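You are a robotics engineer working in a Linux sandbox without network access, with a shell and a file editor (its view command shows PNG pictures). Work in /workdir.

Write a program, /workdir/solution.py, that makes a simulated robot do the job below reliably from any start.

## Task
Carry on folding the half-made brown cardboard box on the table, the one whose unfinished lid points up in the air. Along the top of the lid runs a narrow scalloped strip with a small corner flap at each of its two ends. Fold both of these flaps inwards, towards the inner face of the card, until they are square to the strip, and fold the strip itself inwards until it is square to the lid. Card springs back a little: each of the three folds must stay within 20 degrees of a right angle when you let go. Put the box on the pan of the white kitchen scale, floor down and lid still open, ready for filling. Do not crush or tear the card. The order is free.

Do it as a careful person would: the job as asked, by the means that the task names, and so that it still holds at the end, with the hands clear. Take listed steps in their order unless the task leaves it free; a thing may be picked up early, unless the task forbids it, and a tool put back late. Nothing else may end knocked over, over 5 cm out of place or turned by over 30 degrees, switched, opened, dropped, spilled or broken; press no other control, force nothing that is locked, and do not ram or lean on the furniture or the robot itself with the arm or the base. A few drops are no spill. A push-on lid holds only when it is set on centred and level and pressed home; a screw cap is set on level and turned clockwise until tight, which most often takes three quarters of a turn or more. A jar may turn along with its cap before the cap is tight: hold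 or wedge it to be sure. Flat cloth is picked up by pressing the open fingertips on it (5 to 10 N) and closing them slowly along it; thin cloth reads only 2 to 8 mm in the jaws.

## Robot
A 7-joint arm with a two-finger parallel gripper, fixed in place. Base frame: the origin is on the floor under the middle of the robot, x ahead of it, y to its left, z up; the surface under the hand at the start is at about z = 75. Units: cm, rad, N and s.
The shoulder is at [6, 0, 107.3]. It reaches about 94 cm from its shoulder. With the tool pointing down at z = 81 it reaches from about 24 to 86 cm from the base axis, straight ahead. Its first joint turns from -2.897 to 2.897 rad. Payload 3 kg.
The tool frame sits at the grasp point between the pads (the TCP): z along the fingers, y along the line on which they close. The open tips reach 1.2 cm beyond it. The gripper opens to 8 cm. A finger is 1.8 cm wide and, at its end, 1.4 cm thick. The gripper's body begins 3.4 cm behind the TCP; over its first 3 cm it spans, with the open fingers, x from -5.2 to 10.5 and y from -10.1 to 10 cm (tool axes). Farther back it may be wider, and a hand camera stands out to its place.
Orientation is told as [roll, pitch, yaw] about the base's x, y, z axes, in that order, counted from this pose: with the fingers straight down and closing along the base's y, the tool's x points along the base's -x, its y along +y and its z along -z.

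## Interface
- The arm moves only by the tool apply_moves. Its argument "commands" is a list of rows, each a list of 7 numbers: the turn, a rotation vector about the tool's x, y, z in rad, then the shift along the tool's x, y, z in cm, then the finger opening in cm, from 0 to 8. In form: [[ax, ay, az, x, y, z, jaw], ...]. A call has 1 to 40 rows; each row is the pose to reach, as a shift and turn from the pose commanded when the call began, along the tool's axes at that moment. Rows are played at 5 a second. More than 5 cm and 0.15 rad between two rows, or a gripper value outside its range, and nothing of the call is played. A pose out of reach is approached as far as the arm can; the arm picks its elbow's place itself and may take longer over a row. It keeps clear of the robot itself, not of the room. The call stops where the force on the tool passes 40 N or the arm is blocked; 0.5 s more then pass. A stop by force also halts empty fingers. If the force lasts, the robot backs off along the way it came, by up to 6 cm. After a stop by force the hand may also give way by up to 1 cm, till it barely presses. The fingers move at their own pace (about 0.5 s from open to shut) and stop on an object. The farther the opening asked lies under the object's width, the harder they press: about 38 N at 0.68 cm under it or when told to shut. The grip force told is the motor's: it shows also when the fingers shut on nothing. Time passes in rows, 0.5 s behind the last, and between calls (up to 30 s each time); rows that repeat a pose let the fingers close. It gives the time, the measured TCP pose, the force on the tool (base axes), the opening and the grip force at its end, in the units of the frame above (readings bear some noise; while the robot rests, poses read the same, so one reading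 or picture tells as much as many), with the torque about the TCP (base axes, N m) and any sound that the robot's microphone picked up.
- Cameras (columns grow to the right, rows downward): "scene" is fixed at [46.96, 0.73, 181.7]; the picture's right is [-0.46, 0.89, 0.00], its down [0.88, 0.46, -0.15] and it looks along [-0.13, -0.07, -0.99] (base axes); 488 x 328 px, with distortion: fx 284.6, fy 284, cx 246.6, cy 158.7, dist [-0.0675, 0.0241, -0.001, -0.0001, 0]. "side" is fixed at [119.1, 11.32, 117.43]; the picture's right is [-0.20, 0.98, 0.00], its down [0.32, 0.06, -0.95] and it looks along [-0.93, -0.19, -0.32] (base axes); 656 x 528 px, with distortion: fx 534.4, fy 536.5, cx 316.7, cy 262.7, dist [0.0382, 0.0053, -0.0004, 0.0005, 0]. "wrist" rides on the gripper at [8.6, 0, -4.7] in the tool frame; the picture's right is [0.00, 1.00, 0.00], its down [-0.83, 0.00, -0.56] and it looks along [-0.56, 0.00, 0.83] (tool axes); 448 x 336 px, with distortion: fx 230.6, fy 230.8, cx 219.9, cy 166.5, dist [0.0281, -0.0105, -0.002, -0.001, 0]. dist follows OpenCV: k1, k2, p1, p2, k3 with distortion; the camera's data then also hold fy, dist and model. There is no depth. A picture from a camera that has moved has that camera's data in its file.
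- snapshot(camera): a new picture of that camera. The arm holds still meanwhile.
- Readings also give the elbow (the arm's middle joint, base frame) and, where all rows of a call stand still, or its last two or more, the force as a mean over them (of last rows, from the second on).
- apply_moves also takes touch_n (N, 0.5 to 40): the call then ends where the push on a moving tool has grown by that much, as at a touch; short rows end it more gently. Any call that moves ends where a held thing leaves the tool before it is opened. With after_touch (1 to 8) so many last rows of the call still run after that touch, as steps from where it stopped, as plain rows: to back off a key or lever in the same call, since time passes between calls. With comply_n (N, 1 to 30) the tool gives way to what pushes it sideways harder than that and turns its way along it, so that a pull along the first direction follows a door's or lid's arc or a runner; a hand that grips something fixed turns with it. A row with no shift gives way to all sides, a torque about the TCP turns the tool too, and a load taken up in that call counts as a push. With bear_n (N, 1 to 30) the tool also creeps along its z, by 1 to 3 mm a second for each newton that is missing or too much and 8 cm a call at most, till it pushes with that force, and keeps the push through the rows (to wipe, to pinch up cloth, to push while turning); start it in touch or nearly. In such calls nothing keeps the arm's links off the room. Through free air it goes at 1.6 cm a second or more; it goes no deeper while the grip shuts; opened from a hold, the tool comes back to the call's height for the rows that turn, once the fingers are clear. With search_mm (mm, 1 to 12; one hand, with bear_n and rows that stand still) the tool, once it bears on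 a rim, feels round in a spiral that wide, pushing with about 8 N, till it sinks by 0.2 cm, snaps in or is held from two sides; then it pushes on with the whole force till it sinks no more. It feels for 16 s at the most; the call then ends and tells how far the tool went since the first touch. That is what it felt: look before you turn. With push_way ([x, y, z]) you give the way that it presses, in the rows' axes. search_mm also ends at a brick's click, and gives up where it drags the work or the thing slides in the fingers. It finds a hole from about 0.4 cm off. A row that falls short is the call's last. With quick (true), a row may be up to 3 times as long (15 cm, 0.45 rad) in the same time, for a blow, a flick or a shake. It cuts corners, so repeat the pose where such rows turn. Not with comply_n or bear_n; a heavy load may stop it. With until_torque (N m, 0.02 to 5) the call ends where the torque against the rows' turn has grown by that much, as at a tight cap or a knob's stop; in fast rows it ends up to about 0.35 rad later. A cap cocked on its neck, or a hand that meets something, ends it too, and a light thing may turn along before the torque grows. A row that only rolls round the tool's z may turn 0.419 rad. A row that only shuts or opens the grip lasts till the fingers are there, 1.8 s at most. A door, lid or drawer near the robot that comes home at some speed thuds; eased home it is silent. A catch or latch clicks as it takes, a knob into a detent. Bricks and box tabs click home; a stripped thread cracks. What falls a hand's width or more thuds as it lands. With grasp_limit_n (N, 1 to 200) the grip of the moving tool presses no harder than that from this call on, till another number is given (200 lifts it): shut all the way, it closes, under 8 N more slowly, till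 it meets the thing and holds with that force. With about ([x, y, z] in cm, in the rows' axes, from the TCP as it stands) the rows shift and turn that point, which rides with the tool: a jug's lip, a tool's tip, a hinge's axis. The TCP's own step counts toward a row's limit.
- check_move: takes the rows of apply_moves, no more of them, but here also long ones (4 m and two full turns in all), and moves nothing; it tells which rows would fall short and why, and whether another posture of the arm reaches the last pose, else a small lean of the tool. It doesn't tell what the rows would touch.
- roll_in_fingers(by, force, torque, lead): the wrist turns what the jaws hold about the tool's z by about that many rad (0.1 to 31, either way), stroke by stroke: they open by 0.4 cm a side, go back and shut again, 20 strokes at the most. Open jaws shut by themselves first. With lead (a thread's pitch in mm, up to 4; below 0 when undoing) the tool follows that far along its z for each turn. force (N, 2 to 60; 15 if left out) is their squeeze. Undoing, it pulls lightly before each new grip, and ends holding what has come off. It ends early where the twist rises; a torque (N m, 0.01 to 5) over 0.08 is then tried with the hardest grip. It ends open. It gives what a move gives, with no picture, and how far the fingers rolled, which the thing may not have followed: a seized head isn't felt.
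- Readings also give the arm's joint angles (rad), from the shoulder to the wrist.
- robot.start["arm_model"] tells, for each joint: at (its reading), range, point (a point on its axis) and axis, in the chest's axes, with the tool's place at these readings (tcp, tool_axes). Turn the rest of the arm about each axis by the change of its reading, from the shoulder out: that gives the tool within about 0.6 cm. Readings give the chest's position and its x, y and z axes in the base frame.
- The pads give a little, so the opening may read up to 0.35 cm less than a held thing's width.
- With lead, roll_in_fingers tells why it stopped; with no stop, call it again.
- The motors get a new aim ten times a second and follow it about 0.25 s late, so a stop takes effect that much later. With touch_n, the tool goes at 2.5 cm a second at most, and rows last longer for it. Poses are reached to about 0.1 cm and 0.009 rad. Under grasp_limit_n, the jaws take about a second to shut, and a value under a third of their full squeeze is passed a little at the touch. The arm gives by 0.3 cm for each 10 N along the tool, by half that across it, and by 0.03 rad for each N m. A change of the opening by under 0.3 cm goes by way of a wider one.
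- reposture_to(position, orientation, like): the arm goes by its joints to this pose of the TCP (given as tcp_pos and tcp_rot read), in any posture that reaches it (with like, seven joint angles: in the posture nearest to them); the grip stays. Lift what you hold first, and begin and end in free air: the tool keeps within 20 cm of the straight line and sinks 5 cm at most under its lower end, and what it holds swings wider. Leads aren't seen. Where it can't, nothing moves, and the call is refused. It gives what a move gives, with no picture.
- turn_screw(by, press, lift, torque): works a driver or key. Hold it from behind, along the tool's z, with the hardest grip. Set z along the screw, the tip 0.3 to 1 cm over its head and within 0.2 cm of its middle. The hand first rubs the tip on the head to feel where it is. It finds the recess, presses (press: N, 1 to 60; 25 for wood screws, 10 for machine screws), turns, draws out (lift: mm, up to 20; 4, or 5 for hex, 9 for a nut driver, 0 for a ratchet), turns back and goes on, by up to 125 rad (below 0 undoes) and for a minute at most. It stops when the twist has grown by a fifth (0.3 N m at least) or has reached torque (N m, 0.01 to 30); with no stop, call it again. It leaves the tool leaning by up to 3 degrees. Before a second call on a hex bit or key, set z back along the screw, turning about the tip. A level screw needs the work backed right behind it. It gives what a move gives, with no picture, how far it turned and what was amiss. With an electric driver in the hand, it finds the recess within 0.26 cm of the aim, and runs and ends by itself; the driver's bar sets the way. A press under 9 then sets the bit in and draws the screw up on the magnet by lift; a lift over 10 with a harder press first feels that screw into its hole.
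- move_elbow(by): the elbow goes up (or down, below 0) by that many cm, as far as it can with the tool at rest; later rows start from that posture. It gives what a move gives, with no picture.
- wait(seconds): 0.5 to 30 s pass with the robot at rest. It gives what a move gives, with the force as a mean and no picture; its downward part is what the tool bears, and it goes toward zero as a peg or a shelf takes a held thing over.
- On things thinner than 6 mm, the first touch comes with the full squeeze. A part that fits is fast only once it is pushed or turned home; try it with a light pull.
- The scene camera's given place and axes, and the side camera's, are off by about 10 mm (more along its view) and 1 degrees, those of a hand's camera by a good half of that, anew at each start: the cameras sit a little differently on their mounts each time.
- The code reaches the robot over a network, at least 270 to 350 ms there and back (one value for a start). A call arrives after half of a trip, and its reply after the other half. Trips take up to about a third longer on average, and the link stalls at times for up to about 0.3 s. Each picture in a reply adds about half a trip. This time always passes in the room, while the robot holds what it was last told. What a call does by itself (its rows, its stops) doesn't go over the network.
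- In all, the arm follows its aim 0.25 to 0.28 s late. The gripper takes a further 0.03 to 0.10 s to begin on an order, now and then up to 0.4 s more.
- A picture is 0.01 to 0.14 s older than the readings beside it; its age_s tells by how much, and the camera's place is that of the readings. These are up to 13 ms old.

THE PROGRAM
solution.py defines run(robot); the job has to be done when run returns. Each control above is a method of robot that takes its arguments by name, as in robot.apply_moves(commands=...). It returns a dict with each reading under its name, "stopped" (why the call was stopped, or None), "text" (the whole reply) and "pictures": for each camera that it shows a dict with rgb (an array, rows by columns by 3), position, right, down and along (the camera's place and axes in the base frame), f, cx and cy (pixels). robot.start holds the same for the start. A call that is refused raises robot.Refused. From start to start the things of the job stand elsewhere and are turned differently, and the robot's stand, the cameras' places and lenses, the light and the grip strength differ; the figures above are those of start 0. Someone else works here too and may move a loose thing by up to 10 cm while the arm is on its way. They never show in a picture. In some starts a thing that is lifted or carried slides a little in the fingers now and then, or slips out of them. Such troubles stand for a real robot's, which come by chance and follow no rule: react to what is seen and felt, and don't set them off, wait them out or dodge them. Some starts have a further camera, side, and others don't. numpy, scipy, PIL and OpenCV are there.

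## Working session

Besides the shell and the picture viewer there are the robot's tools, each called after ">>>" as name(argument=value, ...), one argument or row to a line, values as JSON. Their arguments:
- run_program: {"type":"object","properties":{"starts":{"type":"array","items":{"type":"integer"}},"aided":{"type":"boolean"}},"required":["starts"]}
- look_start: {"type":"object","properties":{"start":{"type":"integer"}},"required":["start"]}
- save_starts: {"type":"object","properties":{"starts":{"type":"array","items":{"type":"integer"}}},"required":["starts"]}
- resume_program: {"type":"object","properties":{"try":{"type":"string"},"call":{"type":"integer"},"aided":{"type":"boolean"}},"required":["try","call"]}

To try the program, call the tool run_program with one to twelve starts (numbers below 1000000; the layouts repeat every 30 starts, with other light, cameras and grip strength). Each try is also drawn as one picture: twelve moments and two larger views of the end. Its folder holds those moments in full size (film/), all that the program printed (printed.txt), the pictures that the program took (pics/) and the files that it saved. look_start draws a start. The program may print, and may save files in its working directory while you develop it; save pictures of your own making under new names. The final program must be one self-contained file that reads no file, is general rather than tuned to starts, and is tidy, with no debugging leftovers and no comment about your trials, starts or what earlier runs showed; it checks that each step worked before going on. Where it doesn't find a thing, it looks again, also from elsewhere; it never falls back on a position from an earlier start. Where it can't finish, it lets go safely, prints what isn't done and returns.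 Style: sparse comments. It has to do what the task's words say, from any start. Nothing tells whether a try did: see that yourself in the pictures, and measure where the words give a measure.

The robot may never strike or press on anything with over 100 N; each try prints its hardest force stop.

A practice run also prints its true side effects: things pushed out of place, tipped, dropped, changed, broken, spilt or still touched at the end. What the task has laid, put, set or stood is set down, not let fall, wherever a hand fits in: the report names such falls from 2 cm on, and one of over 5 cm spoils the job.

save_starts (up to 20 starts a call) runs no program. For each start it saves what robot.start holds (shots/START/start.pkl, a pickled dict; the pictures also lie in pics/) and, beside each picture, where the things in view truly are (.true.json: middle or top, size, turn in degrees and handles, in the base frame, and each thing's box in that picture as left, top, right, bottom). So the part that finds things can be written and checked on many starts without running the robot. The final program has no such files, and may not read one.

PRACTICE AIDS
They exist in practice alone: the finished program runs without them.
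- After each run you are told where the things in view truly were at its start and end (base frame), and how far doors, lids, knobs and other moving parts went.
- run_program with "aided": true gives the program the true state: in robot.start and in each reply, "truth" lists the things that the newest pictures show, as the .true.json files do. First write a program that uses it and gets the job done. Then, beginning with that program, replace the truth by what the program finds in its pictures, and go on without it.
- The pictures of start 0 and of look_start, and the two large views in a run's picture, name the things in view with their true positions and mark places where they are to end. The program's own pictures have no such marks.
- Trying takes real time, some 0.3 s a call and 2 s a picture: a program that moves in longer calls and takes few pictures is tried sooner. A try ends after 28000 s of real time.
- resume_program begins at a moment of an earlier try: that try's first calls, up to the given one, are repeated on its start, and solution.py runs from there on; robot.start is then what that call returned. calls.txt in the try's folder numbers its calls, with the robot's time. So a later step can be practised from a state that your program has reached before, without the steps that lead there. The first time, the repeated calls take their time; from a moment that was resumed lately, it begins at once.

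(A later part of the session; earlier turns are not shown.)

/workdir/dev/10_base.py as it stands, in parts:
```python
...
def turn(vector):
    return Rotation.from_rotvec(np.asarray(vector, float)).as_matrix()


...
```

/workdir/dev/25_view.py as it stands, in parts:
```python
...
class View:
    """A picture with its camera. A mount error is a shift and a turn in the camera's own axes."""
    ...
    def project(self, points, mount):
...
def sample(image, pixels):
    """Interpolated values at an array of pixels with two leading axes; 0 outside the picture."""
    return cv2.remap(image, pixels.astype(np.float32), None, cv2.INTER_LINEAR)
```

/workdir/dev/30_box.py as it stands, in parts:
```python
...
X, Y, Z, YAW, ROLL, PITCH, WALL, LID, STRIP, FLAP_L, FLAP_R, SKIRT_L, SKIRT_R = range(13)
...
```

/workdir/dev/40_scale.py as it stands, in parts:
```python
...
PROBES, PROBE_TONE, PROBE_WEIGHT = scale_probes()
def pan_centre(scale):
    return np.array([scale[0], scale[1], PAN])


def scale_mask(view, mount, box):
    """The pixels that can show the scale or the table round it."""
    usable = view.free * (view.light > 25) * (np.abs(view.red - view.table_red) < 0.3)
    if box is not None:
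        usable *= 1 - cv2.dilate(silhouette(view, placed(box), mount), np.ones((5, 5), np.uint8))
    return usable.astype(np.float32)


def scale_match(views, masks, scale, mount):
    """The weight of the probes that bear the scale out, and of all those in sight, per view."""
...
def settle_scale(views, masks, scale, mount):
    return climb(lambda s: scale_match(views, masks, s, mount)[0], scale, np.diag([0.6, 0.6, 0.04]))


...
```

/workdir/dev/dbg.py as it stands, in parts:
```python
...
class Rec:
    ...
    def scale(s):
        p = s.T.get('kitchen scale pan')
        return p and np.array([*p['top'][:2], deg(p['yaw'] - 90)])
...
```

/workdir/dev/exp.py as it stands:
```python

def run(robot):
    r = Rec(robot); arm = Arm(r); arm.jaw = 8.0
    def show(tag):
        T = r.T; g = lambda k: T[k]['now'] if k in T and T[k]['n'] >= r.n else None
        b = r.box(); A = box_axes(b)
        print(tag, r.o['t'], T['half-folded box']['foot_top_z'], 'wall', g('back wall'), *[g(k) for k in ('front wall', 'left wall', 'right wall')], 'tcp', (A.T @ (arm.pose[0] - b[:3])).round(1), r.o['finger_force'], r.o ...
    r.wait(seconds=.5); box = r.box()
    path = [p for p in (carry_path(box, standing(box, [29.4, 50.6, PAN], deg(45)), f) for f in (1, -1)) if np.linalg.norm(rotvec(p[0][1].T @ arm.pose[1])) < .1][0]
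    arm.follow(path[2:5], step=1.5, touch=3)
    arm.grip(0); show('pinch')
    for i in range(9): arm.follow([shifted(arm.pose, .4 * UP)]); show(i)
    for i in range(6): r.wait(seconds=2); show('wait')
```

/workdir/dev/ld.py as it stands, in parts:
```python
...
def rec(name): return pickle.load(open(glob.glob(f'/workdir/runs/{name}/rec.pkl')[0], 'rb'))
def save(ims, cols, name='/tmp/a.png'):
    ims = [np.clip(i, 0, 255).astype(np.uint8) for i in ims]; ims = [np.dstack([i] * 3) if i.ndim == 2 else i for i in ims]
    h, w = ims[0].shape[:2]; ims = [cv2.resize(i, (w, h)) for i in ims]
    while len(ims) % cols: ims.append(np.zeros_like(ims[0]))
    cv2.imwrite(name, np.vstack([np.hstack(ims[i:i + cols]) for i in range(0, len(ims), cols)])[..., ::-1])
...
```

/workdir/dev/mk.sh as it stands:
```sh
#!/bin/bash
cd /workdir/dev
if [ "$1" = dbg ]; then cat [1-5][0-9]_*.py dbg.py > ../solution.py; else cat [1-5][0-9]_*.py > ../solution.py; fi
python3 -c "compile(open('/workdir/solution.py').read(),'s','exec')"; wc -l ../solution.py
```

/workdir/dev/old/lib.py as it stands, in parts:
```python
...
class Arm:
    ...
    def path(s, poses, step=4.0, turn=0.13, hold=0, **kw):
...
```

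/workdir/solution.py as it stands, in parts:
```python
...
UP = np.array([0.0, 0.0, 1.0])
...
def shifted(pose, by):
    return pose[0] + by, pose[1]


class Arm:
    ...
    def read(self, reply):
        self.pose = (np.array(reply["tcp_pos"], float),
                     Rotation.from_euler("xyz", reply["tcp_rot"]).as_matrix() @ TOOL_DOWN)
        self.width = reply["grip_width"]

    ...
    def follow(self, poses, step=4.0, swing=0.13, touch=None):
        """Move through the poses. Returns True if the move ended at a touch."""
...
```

>>> resume_program(
  try="027_start12",
  call=118,
  aided=true,
)

```text
start 12: the program ran to its end; ended at 351 s after 18 calls; force stops 0; side effects: half box front is still touched; picture: runs/031_start12/film.png
truly, at the start (base frame, cm): right lid corner flap middle [47.7, 17.7, 95.9], turned to 10.0 degrees (shut 90.0, open 0.0); left lid corner flap middle [67.2, 24.7, 95.9], turned to 10.0 degrees (shut 90.0, open 0.0); front lid skirt middle [57.5, 20.8, 96.0], turned to 30.0 degrees (shut 90.0, open 0.0); half-folded box middle [54.6, 29.1, 75.0], turned 110.0 degrees; kitchen scale pan top [29.4, 50.6, 76.8], turned -45.0 degrees; kitchen scale middle [28.1, 49.4, 75.9], turned -45.0 degrees; kitchen scale tare button middle [26.0, 39.4, 76.9], slid to -0.0 (shut 0.0, open 0.2); lid right locking tongue middle [47.7, 16.9, 92.2], turned to -0.0 degrees (shut 11.0, open 0.0); front right locking tongue middle [46.4, 29.9, 79.6], turned to 25.0 degrees (shut 25.0, open 0.0); front right corner flap middle [46.2, 29.4, 78.5], turned to 90.0 degrees (shut 90.0, open 0.0); right lid skirt middle [47.5, 17.8, 87.5], turned to -0.0 degrees (shut 90.0, open 0.0); front wall middle [52.6, 34.8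, 78.5], turned to 90.0 degrees (shut 90.0, open 0.0); right wall middle [47.1, 26.4, 78.3], turned to 90.0 degrees (shut 90.0, open 0.0); doughnut middle [52.1, 59.1, 76.9]; doughnut middle [43.0, 69.1, 77.0]; back right locking tongue middle [48.2, 23.2, 79.4], turned to -0.0 degrees (shut 25.0, open 0.0)
truly, at the end (base frame, cm): right lid corner flap middle [48.7, 21.0, 96.1], turned to 89.7 degrees (shut 90.0, open 0.0); left lid corner flap middle [64.1, 26.5, 96.1], turned to 90.2 degrees (shut 90.0, open 0.0); front lid skirt middle [56.6, 23.3, 98.2], turned to 81.7 degrees (shut 90.0, open 0.0); half-folded box middle [54.6, 29.0, 78.6], turned 110.0 degrees; kitchen scale pan top [29.4, 50.6, 76.8], turned -45.0 degrees; front wall middle [52.5, 34.7, 82.1], turned to 89.8 degrees (shut 90.0, open 0.0); front left locking tongue middle [60.4, 34.8, 83.2], turned to 25.0 degrees (shut 25.0, open 0.0); front right locking tongue middle [46.4, 29.8, 83.2], turned to 25.0 degrees (shut 25.0, open 0.0); front left corner flap middle [60.9, 34.6, 82.1], turned to 90.0 degrees (shut 90.0, open 0.0); front right corner flap middle [46.2, 29.3, 82.1], turned to 90.0 degrees (shut 90.0, open 0.0); left wall middle [62.1, 31.7, 81.9], turned to 90.0 degrees (shut 90.0, open 0.0); right wall middle [47.0, 26.3, 81.9], turned to 90.0 degrees (shut 90.0, open 0.0); back left locking tongue middle [63.3, 28.4, 83.0], turned to -0.0 degrees (shut 25.0, open 0.0); back left corner flap middle [63.1, 28.0, 82.3], turned to 93.0 degrees (shut 90.0, open 0.0); back right corner flap middle [48.6, 22.8, 82.3], turned to 93.0 degrees (shut 90.0, open 0.0); back wall middle [56.8, 22.9, 82.1], turned to 81.1 degrees (shut 90.0, open 0.0)
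truly, parts that move: right lid corner flap turns from 90 (shut) to 0 (open) degrees: 10 at the start, 10 to 90 on the way, 89.7 at the end; left lid corner flap turns from 90 (shut) to 0 (open) degrees: 10 at the start, 10 to 90.7 on the way, 90.2 at the end; front lid skirt turns from 90 (shut) to 0 (open) degrees: 30 at the start, 30 to 83.8 on the way, 81.7 at the end; kitchen scale tare button slides from 0 (shut) to 2 (open) mm: -0 at the start, -0 to -0 on the way, -0 at the end; lid right locking tongue turns from 11 (shut) to 0 (open) degrees: -0 at the start, -0 to -0 on the way, -0 at the end; front right locking tongue turns from 25 (shut) to 0 (open) degrees: 25 at the start, 25 to 25 on the way, 25 at the end; front right corner flap turns from 90 (shut) to 0 (open) degrees: 90 at the start, 90 to 90 on the way, 90 at the end; right lid skirt turns from 90 (shut) to 0 (open) degrees: -0 at the start, -0 to -0 on the way, -0 at the end
pinch 324.3 [75.0, 75.1] wall 82.2 89.9 90.0 90.0 tcp [ 6. -0.  6.] 8.4 0.09 0.0
0 325.4 [75.3, 75.5] wall 82.2 89.8 90.0 90.0 tcp [ 6. -0.  6.] 8.6 0.09 0.0
1 326.4 [75.7, 75.9] wall 82.1 89.8 90.0 90.0 tcp [ 6. -0.  6.] 8.6 0.09 -0.5
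2 327.4 [76.2, 76.3] wall 82.1 89.8 90.0 90.0 tcp [ 6.1 -0.   6.1] 8.5 0.09 0.1
3 328.5 [76.6, 76.7] wall 82.0 89.8 90.0 90.0 tcp [ 6.1 -0.   6. ] 8.5 0.09 -0.7
4 329.5 [77.0, 77.1] wall 82.0 89.8 90.0 90.0 tcp [ 6.1 -0.   6. ] 8.9 0.09 0.1
5 330.6 [77.4, 77.5] wall 81.9 89.8 90.0 90.0 tcp [ 6.1 -0.   6. ] 9.2 0.09 -0.7
6 331.6 [77.8, 77.9] wall 81.9 89.8 90.0 90.0 tcp [ 6.  -0.   5.9] 8.9 0.09 -0.6
7 332.6 [78.2, 78.3] wall 81.8 89.8 90.0 90.0 tcp [ 6. -0.  6.] 9.0 0.09 -0.5
8 333.7 [78.5, 78.7] wall 81.8 89.8 90.0 90.0 tcp [ 6.  -0.1  6. ] 8.4 0.09 0.3
wait 336.5 [78.6, 78.7] wall 81.7 89.8 90.0 90.0 tcp [ 6. -0.  6.] 8.6 0.09 -1.1
wait 339.4 [78.6, 78.7] wall 81.5 89.8 90.0 90.0 tcp [ 6. -0.  6.] 8.6 0.09 -0.1
wait 342.2 [78.6, 78.7] wall 81.4 89.8 90.0 90.0 tcp [ 6. -0.  6.] 8.2 0.09 -1.0
wait 345.0 [78.6, 78.7] wall 81.3 89.8 90.0 90.0 tcp [ 6. -0.  6.] 8.9 0.09 0.4
wait 347.8 [78.6, 78.7] wall 81.2 89.8 90.0 90.0 tcp [ 6. -0.  6.] 8.5 0.09 -0.4
wait 350.6 [78.6, 78.7] wall 81.1 89.8 90.0 90.0 tcp [ 6. -0.  6.] 8.5 0.09 -0.6
```

```bash
cd /workdir/dev; python3 - <<'E'
s=open('exp.py').read()
a=s.index("    for i in range(9)")
s=s[:a]+'''    arm.follow([shifted(arm.pose, 3.3 * UP)], step=.7); show('plain up')
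    arm.follow([shifted(arm.pose, -2.5 * UP)], step=.7); show('plain down')
    arm.follow([shifted(arm.pose, 2.5 * UP)], step=2, touch=4); show('touch up')
    arm.follow([shifted(arm.pose, -2.5 * UP)], step=2, touch=4); show('touch down')
    arm.follow([shifted(arm.pose, 2.5 * UP)], step=2, touch=4); show('touch up')
    for i in (6, 8, 10): arm.follow(path[i:i + 1], step=2, swing=.05, touch=4); show(('touch', i))
    for i in (12, 15): arm.follow(path[i:i + 1], step=.7, swing=.03); show(('plain', i))
'''
open('exp.py','w').write(s)
E
./mk.sh dbg; cat exp.py >> ../solution.py
```

```text
1095 ../solution.py
```

>>> resume_program(
  try="027_start12",
  call=118,
  aided=true,
)

```text
start 12: the program ran to its end; ended at 348 s after 13 calls; force stops 0; side effects: half box front is still touched; picture: runs/032_start12/film.png
truly, at the start (base frame, cm): right lid corner flap middle [47.7, 17.7, 95.9], turned to 10.0 degrees (shut 90.0, open 0.0); left lid corner flap middle [67.2, 24.7, 95.9], turned to 10.0 degrees (shut 90.0, open 0.0); front lid skirt middle [57.5, 20.8, 96.0], turned to 30.0 degrees (shut 90.0, open 0.0); half-folded box middle [54.6, 29.1, 75.0], turned 110.0 degrees; kitchen scale pan top [29.4, 50.6, 76.8], turned -45.0 degrees; kitchen scale middle [28.1, 49.4, 75.9], turned -45.0 degrees; kitchen scale tare button middle [26.0, 39.4, 76.9], slid to -0.0 (shut 0.0, open 0.2); lid right locking tongue middle [47.7, 16.9, 92.2], turned to -0.0 degrees (shut 11.0, open 0.0); front right locking tongue middle [46.4, 29.9, 79.6], turned to 25.0 degrees (shut 25.0, open 0.0); front right corner flap middle [46.2, 29.4, 78.5], turned to 90.0 degrees (shut 90.0, open 0.0); right lid skirt middle [47.5, 17.8, 87.5],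 turned to -0.0 degrees (shut 90.0, open 0.0); front wall middle [52.6, 34.8, 78.5], turned to 90.0 degrees (shut 90.0, open 0.0); right wall middle [47.1, 26.4, 78.3], turned to 90.0 degrees (shut 90.0, open 0.0); doughnut middle [52.1, 59.1, 76.9]; doughnut middle [43.0, 69.1, 77.0]; back right locking tongue middle [48.2, 23.2, 79.4], turned to -0.0 degrees (shut 25.0, open 0.0)
truly, at the end (base frame, cm): right lid corner flap middle [19.5, 52.3, 95.7], turned to 89.7 degrees (shut 90.0, open 0.0); left lid corner flap middle [31.1, 40.8, 95.7], turned to 90.3 degrees (shut 90.0, open 0.0); front lid skirt middle [24.9, 46.2, 97.8], turned to 81.8 degrees (shut 90.0, open 0.0); half-folded box middle [29.4, 50.6, 78.2], turned 45.0 degrees; kitchen scale pan top [29.4, 50.6, 76.8], turned -45.0 degrees; front wall middle [33.6, 54.9, 81.7], turned to 89.8 degrees (shut 90.0, open 0.0); front left locking tongue middle [37.1, 47.8, 82.8], turned to 25.0 degrees (shut 25.0, open 0.0); front right locking tongue middle [26.6, 58.3, 82.7], turned to 25.0 degrees (shut 25.0, open 0.0); front left corner flap middle [37.1, 47.3, 81.7], turned to 90.0 degrees (shut 90.0, open 0.0); front right corner flap middle [26.0, 58.3, 81.7], turned to 90.0 degrees (shut 90.0, open 0.0); left wall middle [35.1, 45.0, 81.5], turned to 90.0 degrees (shut 90.0, open 0.0); right wall middle [23.7, 56.2, 81.5], turned to 90.0 degrees (shut 90.0, open 0.0); kitchen scale middle [28.1, 49.4, 75.9], turned -45.0 degrees; back left locking tongue middle [32.6, 42.5, 82.6], turned to 0.0 degrees (shut 25.0, open 0.0); back left corner flap middle [32.1, 42.4, 81.9], turned to 93.0 degrees (shut 90.0, open 0.0); back right corner flap middle [21.2, 53.2, 81.9], turned to 93.0 degrees (shut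 90.0, open 0.0)
truly, parts that move: right lid corner flap turns from 90 (shut) to 0 (open) degrees: 10 at the start, 10 to 90 on the way, 89.7 at the end; left lid corner flap turns from 90 (shut) to 0 (open) degrees: 10 at the start, 10 to 90.7 on the way, 90.3 at the end; front lid skirt turns from 90 (shut) to 0 (open) degrees: 30 at the start, 30 to 83.8 on the way, 81.8 at the end; kitchen scale tare button slides from 0 (shut) to 2 (open) mm: -0 at the start, -0 to -0 on the way, -0 at the end; lid right locking tongue turns from 11 (shut) to 0 (open) degrees: -0 at the start, -0 to -0 on the way, -0 at the end; front right locking tongue turns from 25 (shut) to 0 (open) degrees: 25 at the start, 25 to 25 on the way, 25 at the end; front right corner flap turns from 90 (shut) to 0 (open) degrees: 90 at the start, 90 to 90 on the way, 90 at the end; right lid skirt turns from 90 (shut) to 0 (open) degrees: -0 at the start, -0 to -0 on the way, -0 at the end
pinch 324.3 [75.0, 75.1] wall 82.2 89.9 90.0 90.0 tcp [ 6. -0.  6.] 8.4 0.09 0.0
plain up 326.2 [78.3, 78.4] wall 82.1 89.8 90.0 90.0 tcp [ 6. -0.  6.] 8.6 0.09 -0.1
plain down 327.8 [75.8, 76.0] wall 82.1 89.8 90.0 90.0 tcp [ 6. -0.  6.] 8.6 0.09 -0.4
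touch up 329.6 [78.2, 78.4] wall 81.9 89.8 90.0 90.0 tcp [6. 0. 6.] 8.5 0.09 0.0
touch down 331.5 [75.8, 75.9] wall 81.9 89.8 90.0 90.0 tcp [ 6. -0.  6.] 8.5 0.09 -0.5
touch up 333.3 [78.3, 78.4] wall 81.8 89.8 90.0 90.0 tcp [ 6. -0.  6.] 8.9 0.09 0.1
('touch', 6) 335.3 [78.1, 78.4] wall 81.6 89.8 90.0 90.0 tcp [ 5.9 -0.   6. ] 8.6 0.09 -1.4
('touch', 8) 338.3 [78.3, 78.5] wall 81.3 89.8 90.0 90.0 tcp [6.  0.1 6. ] 8.9 0.09 -0.2
('touch', 10) 341.1 [78.2, 78.4] wall 81.1 89.8 90.0 90.0 tcp [6. 0. 6.] 8.8 0.09 -0.4
('plain', 12) 344.2 [78.2, 78.4] wall 80.8 89.8 90.0 90.0 tcp [ 5.9 -0.   6.1] 8.5 0.09 0.0
('plain', 15) 348.0 [78.1, 78.3] wall None 89.8 90.0 90.0 tcp [6. 0. 6.] 8.5 0.09 0.8
```

```bash
cd /workdir/dev; cat > t16.py <<'E'
exec(open('ld.py').read())
ims=[]
def probes(im,v,scale,mount,mask):
    pts=pan_centre(scale)+PROBES@turn(scale[2]*UP).T; px=v.project(pts,mount)
    a,b=sample(v.tones,px)[:,np.arange(len(PROBE_TONE)),PROBE_TONE]; w=sample(mask,px).min(0)
    for p,q,k,d in zip(px[0],px[1],w,np.tanh(b-a)):
        if k>.5: cv2.line(im,tuple(np.int32(p)),tuple(np.int32(q)),(0,200,0) if d>.4 else (255,0,0),2)
for name in ['027_start14','027_start12','027_start25','027_start7']:
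    for e in rec(name)['log']:
        if e['tag'].startswith('scale_is'):
            v=View(e['pic'],e['width']); b=e['box'].copy(); b[WALL:]=e['est'][WALL:]
            m=scale_mask(v,e['mount'],b); s,ag=settle_scale([v],[m],e['est_scale'],e['mount'])
            print(name,e['n'],ag,scale_match([v],[m],s,e['mount']),s-e['est_scale'],v.table_red)
            im=v.rgb.copy(); probes(im,v,s,e['mount'],m); ims.append(im)
for name in ['013_start12','013_start7','020_start25']:
    L=[e for e in rec(name)['log'] if e['cam']=='wrist' and e['box'][WALL]<-1 and 'survey' in e['tag']]
    print(name,[e['n'] for e in L]); ims.append(View(L[1]['pic']).rgb)
save(ims,3)
E
python3 t16.py
```

```text
027_start14 126 0.5844629965722561 (np.float64(0.5844629965722561), np.float64(8.0)) [-0.6   0.    0.08] 0.135861
027_start14 175 3.8161070328205824 (np.float64(3.8161070328205824), np.float64(9.0)) [0.6  2.25 0.08] 0.13516043
027_start12 122 14.977425456047058 (np.float64(14.977425456047058), np.float64(16.0)) [0.15 0.3  0.01] 0.114340924
027_start25 146 25.171637654304504 (np.float64(25.171637654304504), np.float64(28.0)) [-0.6   0.6   0.04] 0.1225846
027_start7 103 18.16039492818527 (np.float64(18.16039492818527), np.float64(24.0)) [0.   0.6  0.01] 0.11298047
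013_start12 [80, 82, 84, 87, 89, 91, 93, 95, 97, 99, 101, 103, 108, 110, 112, 113, 115, 117, 119, 121, 123, 125, 127, 129, 131, 135, 137, 139, 140, 142, 144, 146, 148, 150, 152, 154, 156, 158, 162, 164, 166, 167, 169, 171, 173, 175, 177, 179, 181, 183, 185]
013_start7 [24, 26, 28, 31, 33, 35, 37, 39, 41, 45, 47, 49, 50, 52, 54, 56, 60, 62, 64, 65, 67, 69, 71, 75, 77, 79, 80, 82, 84, 86]
020_start25 [102, 104, 106, 108, 110, 112, 114, 116, 118, 121, 123, 125, 128, 130, 132, 136, 138, 140, 141, 143, 145, 147, 151, 153, 155, 156, 158, 160, 162, 166, 168, 170, 171, 173, 175, 177]
```

View /tmp/a.png

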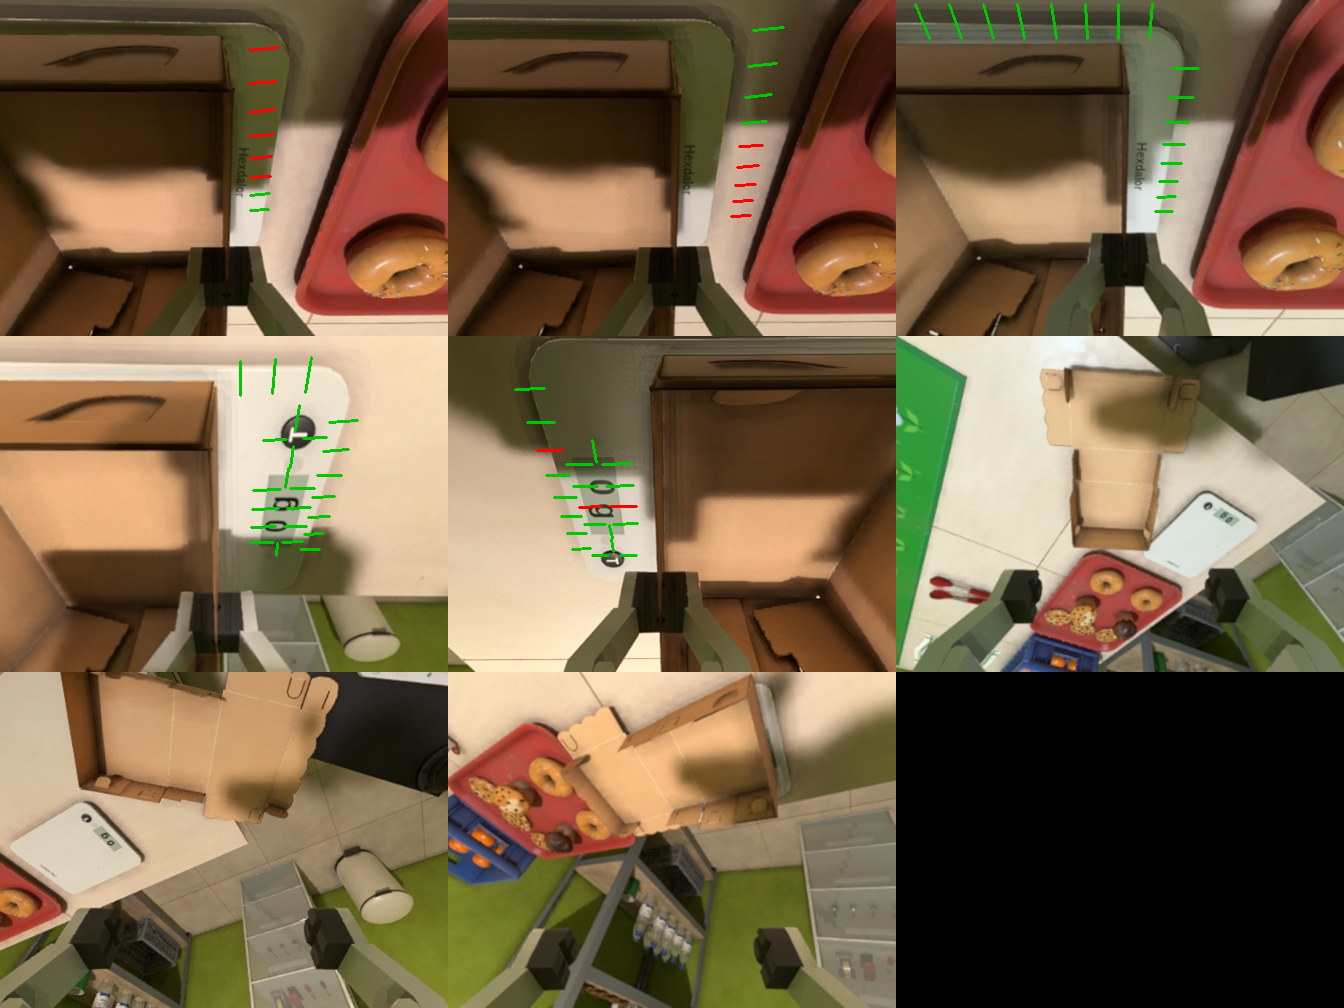

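```bash
cd /workdir/dev; ls; cat mk.sh; cat 10_base.py 20_arm.py 25_view.py
```

```text
10_base.py
20_arm.py
25_view.py
30_box.py
35_fit.py
40_scale.py
45_plan.py
50_job.py
collect.py
dbg.py
exp.py
ld.py
mk.sh
mock.py
old
t1.py
t10.py
t11.py
t12.py
t13.py
t14.py
t15.py
t16.py
t2.py
t3.py
t4.py
t5.py
t6.py
t7.py
t8.py
t9.py
#!/bin/bash
cd /workdir/dev
if [ "$1" = dbg ]; then cat [1-5][0-9]_*.py dbg.py > ../solution.py; else cat [1-5][0-9]_*.py > ../solution.py; fi
python3 -c "compile(open('/workdir/solution.py').read(),'s','exec')"; wc -l ../solution.py
"""Fold the corner flaps and the top strip of the box's lid, then set the box on the kitchen scale.

Units are cm and rad. The box frame has its origin in the middle of the floor, x towards the
front wall and z up; the lid rises from the back wall.
"""
import cv2
import numpy as np
from scipy import ndimage
from scipy.spatial.transform import Rotation

TABLE = 75.0
UP = np.array([0.0, 0.0, 1.0])
deg = np.radians


class Setback(Exception):
    """A step went wrong; the hand is to get clear and the scene is to be looked at anew."""


class OutOfReach(Exception):
    """The arm can't do the step where the box now stands."""


def turn(vector):
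    return Rotation.from_rotvec(np.asarray(vector, float)).as_matrix()


def rotvec(matrix):
    return Rotation.from_matrix(matrix).as_rotvec()


def unit(v):
    return np.asarray(v, float) / np.linalg.norm(v)


def wrap(angle):
    return (angle + np.pi) % (2 * np.pi) - np.pi


def level(angle):
    return np.array([np.cos(angle), np.sin(angle), 0.0])


def bearing(v):
    return np.arctan2(v[1], v[0])


# ---------------------------------------------------------------- the arm

TOOL_DOWN = np.diag([-1.0, 1.0, -1.0])
SHOULDER = np.array([6.0, 0.0, 107.3])
HEADING_MID, HEADING_SPAN = 0.785, 2.862
FULL_STRETCH = 71.5
CLEAR = TABLE + 32.0


def tool_axes(z, y):
    z = unit(z)
    y = unit(y - (y @ z) * z)
    return np.column_stack([np.cross(y, z), y, z])


def to_polar(pose):
    """Radius, bearing, height, heading within the last joint's range, and tilt."""
    p, R = pose
    axis = np.cross(-UP, R[:, 2])
    tilt = axis * np.arccos(np.clip(-R[2, 2], -1, 1)) / max(np.linalg.norm(axis), 1e-9)
    way = p - SHOULDER
    yaw = bearing((turn(-tilt) @ R @ TOOL_DOWN)[:, 0])
    heading = wrap(yaw - bearing(way) - HEADING_MID) + HEADING_MID
    return np.array([np.hypot(way[0], way[1]), bearing(way), p[2], heading, tilt[0], tilt[1]])


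def from_polar(v):
    p = SHOULDER * [1, 1, 0] + v[0] * level(v[1]) + v[2] * UP
    return p, turn([v[4], v[5], 0]) @ turn((v[1] + v[3]) * UP) @ TOOL_DOWN


def wrist_room(poses):
    """How far the last joint stays from its stops along a path; below 0 if it can't follow."""
    headings = np.unwrap([to_polar(pose)[3] for pose in poses])
    return HEADING_SPAN - np.abs(headings - HEADING_MID).max()


def stretch(pose):
    """Distance from the shoulder to the arm's wrist."""
    p, R = pose
    way = p - 20.7 * R[:, 2] - SHOULDER
    along = way @ R[:, 2]
    return np.hypot(along, np.linalg.norm(way - along * R[:, 2]) - 8.8)


def within_reach(pose):
    polar = to_polar(pose)
    polar[0] = max(polar[0], 26.0)
    while stretch(from_polar(polar)) > FULL_STRETCH - 1.5:
        polar[0] -= 0.5
    return from_polar(polar)


def feasible(path, spare=0.0):
    return wrist_room(path) > 0.15 and max(map(stretch, path)) < FULL_STRETCH + 1 - spare


def shifted(pose, by):
    return pose[0] + by, pose[1]


class Arm:
    def __init__(self, robot):
        self.robot = robot
        self.read(robot.start)
        self.jaw = float(np.clip(round(self.width), 0, 8))

    def read(self, reply):
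        self.pose = (np.array(reply["tcp_pos"], float),
                     Rotation.from_euler("xyz", reply["tcp_rot"]).as_matrix() @ TOOL_DOWN)
        self.width = reply["grip_width"]

    def row(self, pose):
        p, R = self.pose
        return [*map(float, rotvec(R.T @ pose[1])), *map(float, R.T @ (pose[0] - p)), self.jaw]

    def follow(self, poses, step=4.0, swing=0.13, touch=None):
        """Move through the poses. Returns True if the move ended at a touch."""
        todo, (p, R) = [], self.pose
        for q, Q in poses:
            w = rotvec(R.T @ Q)
            n = max(1, int(np.ceil(max(np.linalg.norm(q - p) / step, np.linalg.norm(w) / swing))))
            todo += [(p + (q - p) * i / n, R @ turn(w * i / n)) for i in range(1, n + 1)]
            p, R = q, Q
        while todo:
            rows = []
            while todo and len(rows) < 40 and (not rows or np.linalg.norm(rows[-1][:3]) < 2.8):
                last = todo.pop(0)
                rows.append(self.row(last))
            try:
                reply = self.robot.apply_moves(commands=rows, **({"touch_n": touch} if touch else {}))
            except self.robot.Refused as refusal:
                raise Setback(f"a move was refused: {refusal}")
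            self.read(reply)
            if reply["stopped"] and touch and "force" in reply["stopped"]:
                return True
            if reply["stopped"]:
                raise Setback(f"a move was stopped: {reply['stopped']}")
            if np.linalg.norm(self.pose[0] - last[0]) > 1.0 or np.linalg.norm(self.row(last)[:3]) > 0.08:
                raise Setback("a move fell short")
        return False

    def grip(self, opening):
        self.jaw = float(opening)
        for _ in range(3):
            self.read(self.robot.apply_moves(commands=[[0, 0, 0, 0, 0, 0, self.jaw]], grasp_limit_n=15))
            if abs(self.width - opening) < 0.3:
                return
        raise Setback(f"the fingers stopped at {self.width} cm")

    def swing(self, pose):
        """Go by the joints, into the plain posture with the elbow on top."""
        radius, way, _, heading = to_polar(pose)[:4]
        angles = Rotation.from_matrix(pose[1] @ TOOL_DOWN).as_euler("xyz")
        like = np.array([way, (radius - 48) / 35, 0, 2.0, 0, 1.2, -heading])
        try:
            reply = self.robot.reposture_to(position=pose[0].tolist(), orientation=angles.tolist(), like=like.tolist())
        except self.robot.Refused as refusal:
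            raise Setback(f"a move was refused: {refusal}")
        self.read(reply)
        if reply["stopped"]:
            raise Setback(f"a move was stopped: {reply['stopped']}")

    def travel(self, goal, jaw):
        """Go to the goal above everything on the table."""
        a, b = to_polar(self.pose), to_polar(goal)
        a[2], b[2] = max(a[2], CLEAR), max(b[2], CLEAR)
        if self.pose[0][2] < CLEAR - 0.5:
            self.follow([within_reach(from_polar(a))])
        legs = 1 + int(abs(b[1] - a[1]) / 0.8)
        for leg in range(1, legs + 1):
            self.swing(within_reach(from_polar(a + (b - a) * leg / legs)))
        if jaw != self.jaw or np.linalg.norm(goal[0] - self.pose[0]) > 0.3:
            self.jaw = float(jaw)
            self.follow([goal])

    def reaches(self, poses):
        rows, before = [self.row(pose) for pose in poses], np.zeros(3)
        for row in rows:
            # Turns of more than half a circle must not flip to the short way round.
            w = np.array(row[:3])
            before = min(w, w - 2 * np.pi * unit(w + 1e-9), key=lambda option: np.linalg.norm(option - before))
            row[:3] = map(float, before)
        try:
            return "fall short" not in self.robot.check_move(commands=rows)["text"]
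        except self.robot.Refused:
            return False

    def choose(self, paths, jaw):
        """Go to the start of the first of the paths that the arm can follow, and return that path."""
        for path in filter(feasible, paths):
            try:
                self.travel(path[0], jaw)
            except Setback:
                continue
            if self.reaches(path[1:-1:1 + len(path) // 30] + path[-1:]):
                return path
        raise OutOfReach
# ---------------------------------------------------------------- pictures

class View:
    """A picture with its camera. A mount error is a shift and a turn in the camera's own axes."""

    def __init__(self, picture, jaw=None):
        self.origin = np.array(picture["position"], float)
        self.axes = np.column_stack([picture["right"], picture["down"], picture["along"]])
        self.focal = np.array([picture["f"], picture.get("fy", picture["f"])])
        self.centre = np.array([picture["cx"], picture["cy"]])
        self.dist = picture.get("dist", np.zeros(5))
        self.rgb = np.asarray(picture["rgb"], np.float32)
        self.free = np.ones(self.rgb.shape[:2], np.float32)
        if jaw is not None:
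            rows, columns = np.indices(self.free.shape)
            x, y = (columns - self.centre[0]) / self.focal[0], (rows - self.centre[1]) / self.focal[1]
            self.free[(y > 0.24) & (np.abs(x) > 0.05 * jaw - 0.08)] = 0
        self.free[:2] = self.free[-2:] = self.free[:, :2] = self.free[:, -2:] = 0

        # Redness tells card from table and scale in light and shade alike.
        soft = cv2.GaussianBlur(self.rgb, (0, 0), 0.8) + 6
        self.red, yellow = np.log(soft[..., 0] / soft[..., 1]), np.log(soft[..., 1] / soft[..., 2])
        self.light = cv2.GaussianBlur(self.rgb.mean(2), (0, 0), 0.5)
        self.glare = np.clip((soft[..., 0] - 250) / 8, 0, 1)
        plain = (self.red > -0.05) & (self.red < 0.24) & (self.light > 40) & (self.glare == 0)
        self.table_red = np.percentile(self.red[plain], 65) if plain.sum() > 500 else 0.12
        self.card = (np.clip((self.red - self.table_red - 0.05) / 0.08, 0, 1)
                     * np.clip((0.35 - self.red + yellow) / 0.15, 0, 1)).astype(np.float32)
        self.features = np.dstack([self.light / 60, np.minimum(self.red, 0.55) / 0.15]).astype(np.float32)
        self.tones = np.dstack([(2 * self.red + yellow) / 0.13, self.red / 0.08,
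                                np.log(soft.mean(2)) / 0.35]).astype(np.float32)

    def eye(self, mount):
        return self.origin + self.axes @ mount[:3]

    def project(self, points, mount):
        q = (points - self.eye(mount)) @ (self.axes @ turn(mount[3:]))
        depth = np.maximum(q[..., 2], 0.5)
        x, y = np.clip(q[..., 0] / depth, -1.6, 1.6), np.clip(q[..., 1] / depth, -1.6, 1.6)
        k1, k2, p1, p2, k3 = self.dist
        r2 = x * x + y * y
        gain = 1 + r2 * (k1 + r2 * (k2 + r2 * k3))
        return self.centre + self.focal * np.stack([x * gain + 2 * p1 * x * y + p2 * (r2 + 2 * x * x),
                                                    y * gain + 2 * p2 * x * y + p1 * (r2 + 2 * y * y)], -1)


def sample(image, pixels):
    """Interpolated values at an array of pixels with two leading axes; 0 outside the picture."""
    return cv2.remap(image, pixels.astype(np.float32), None, cv2.INTER_LINEAR)
```

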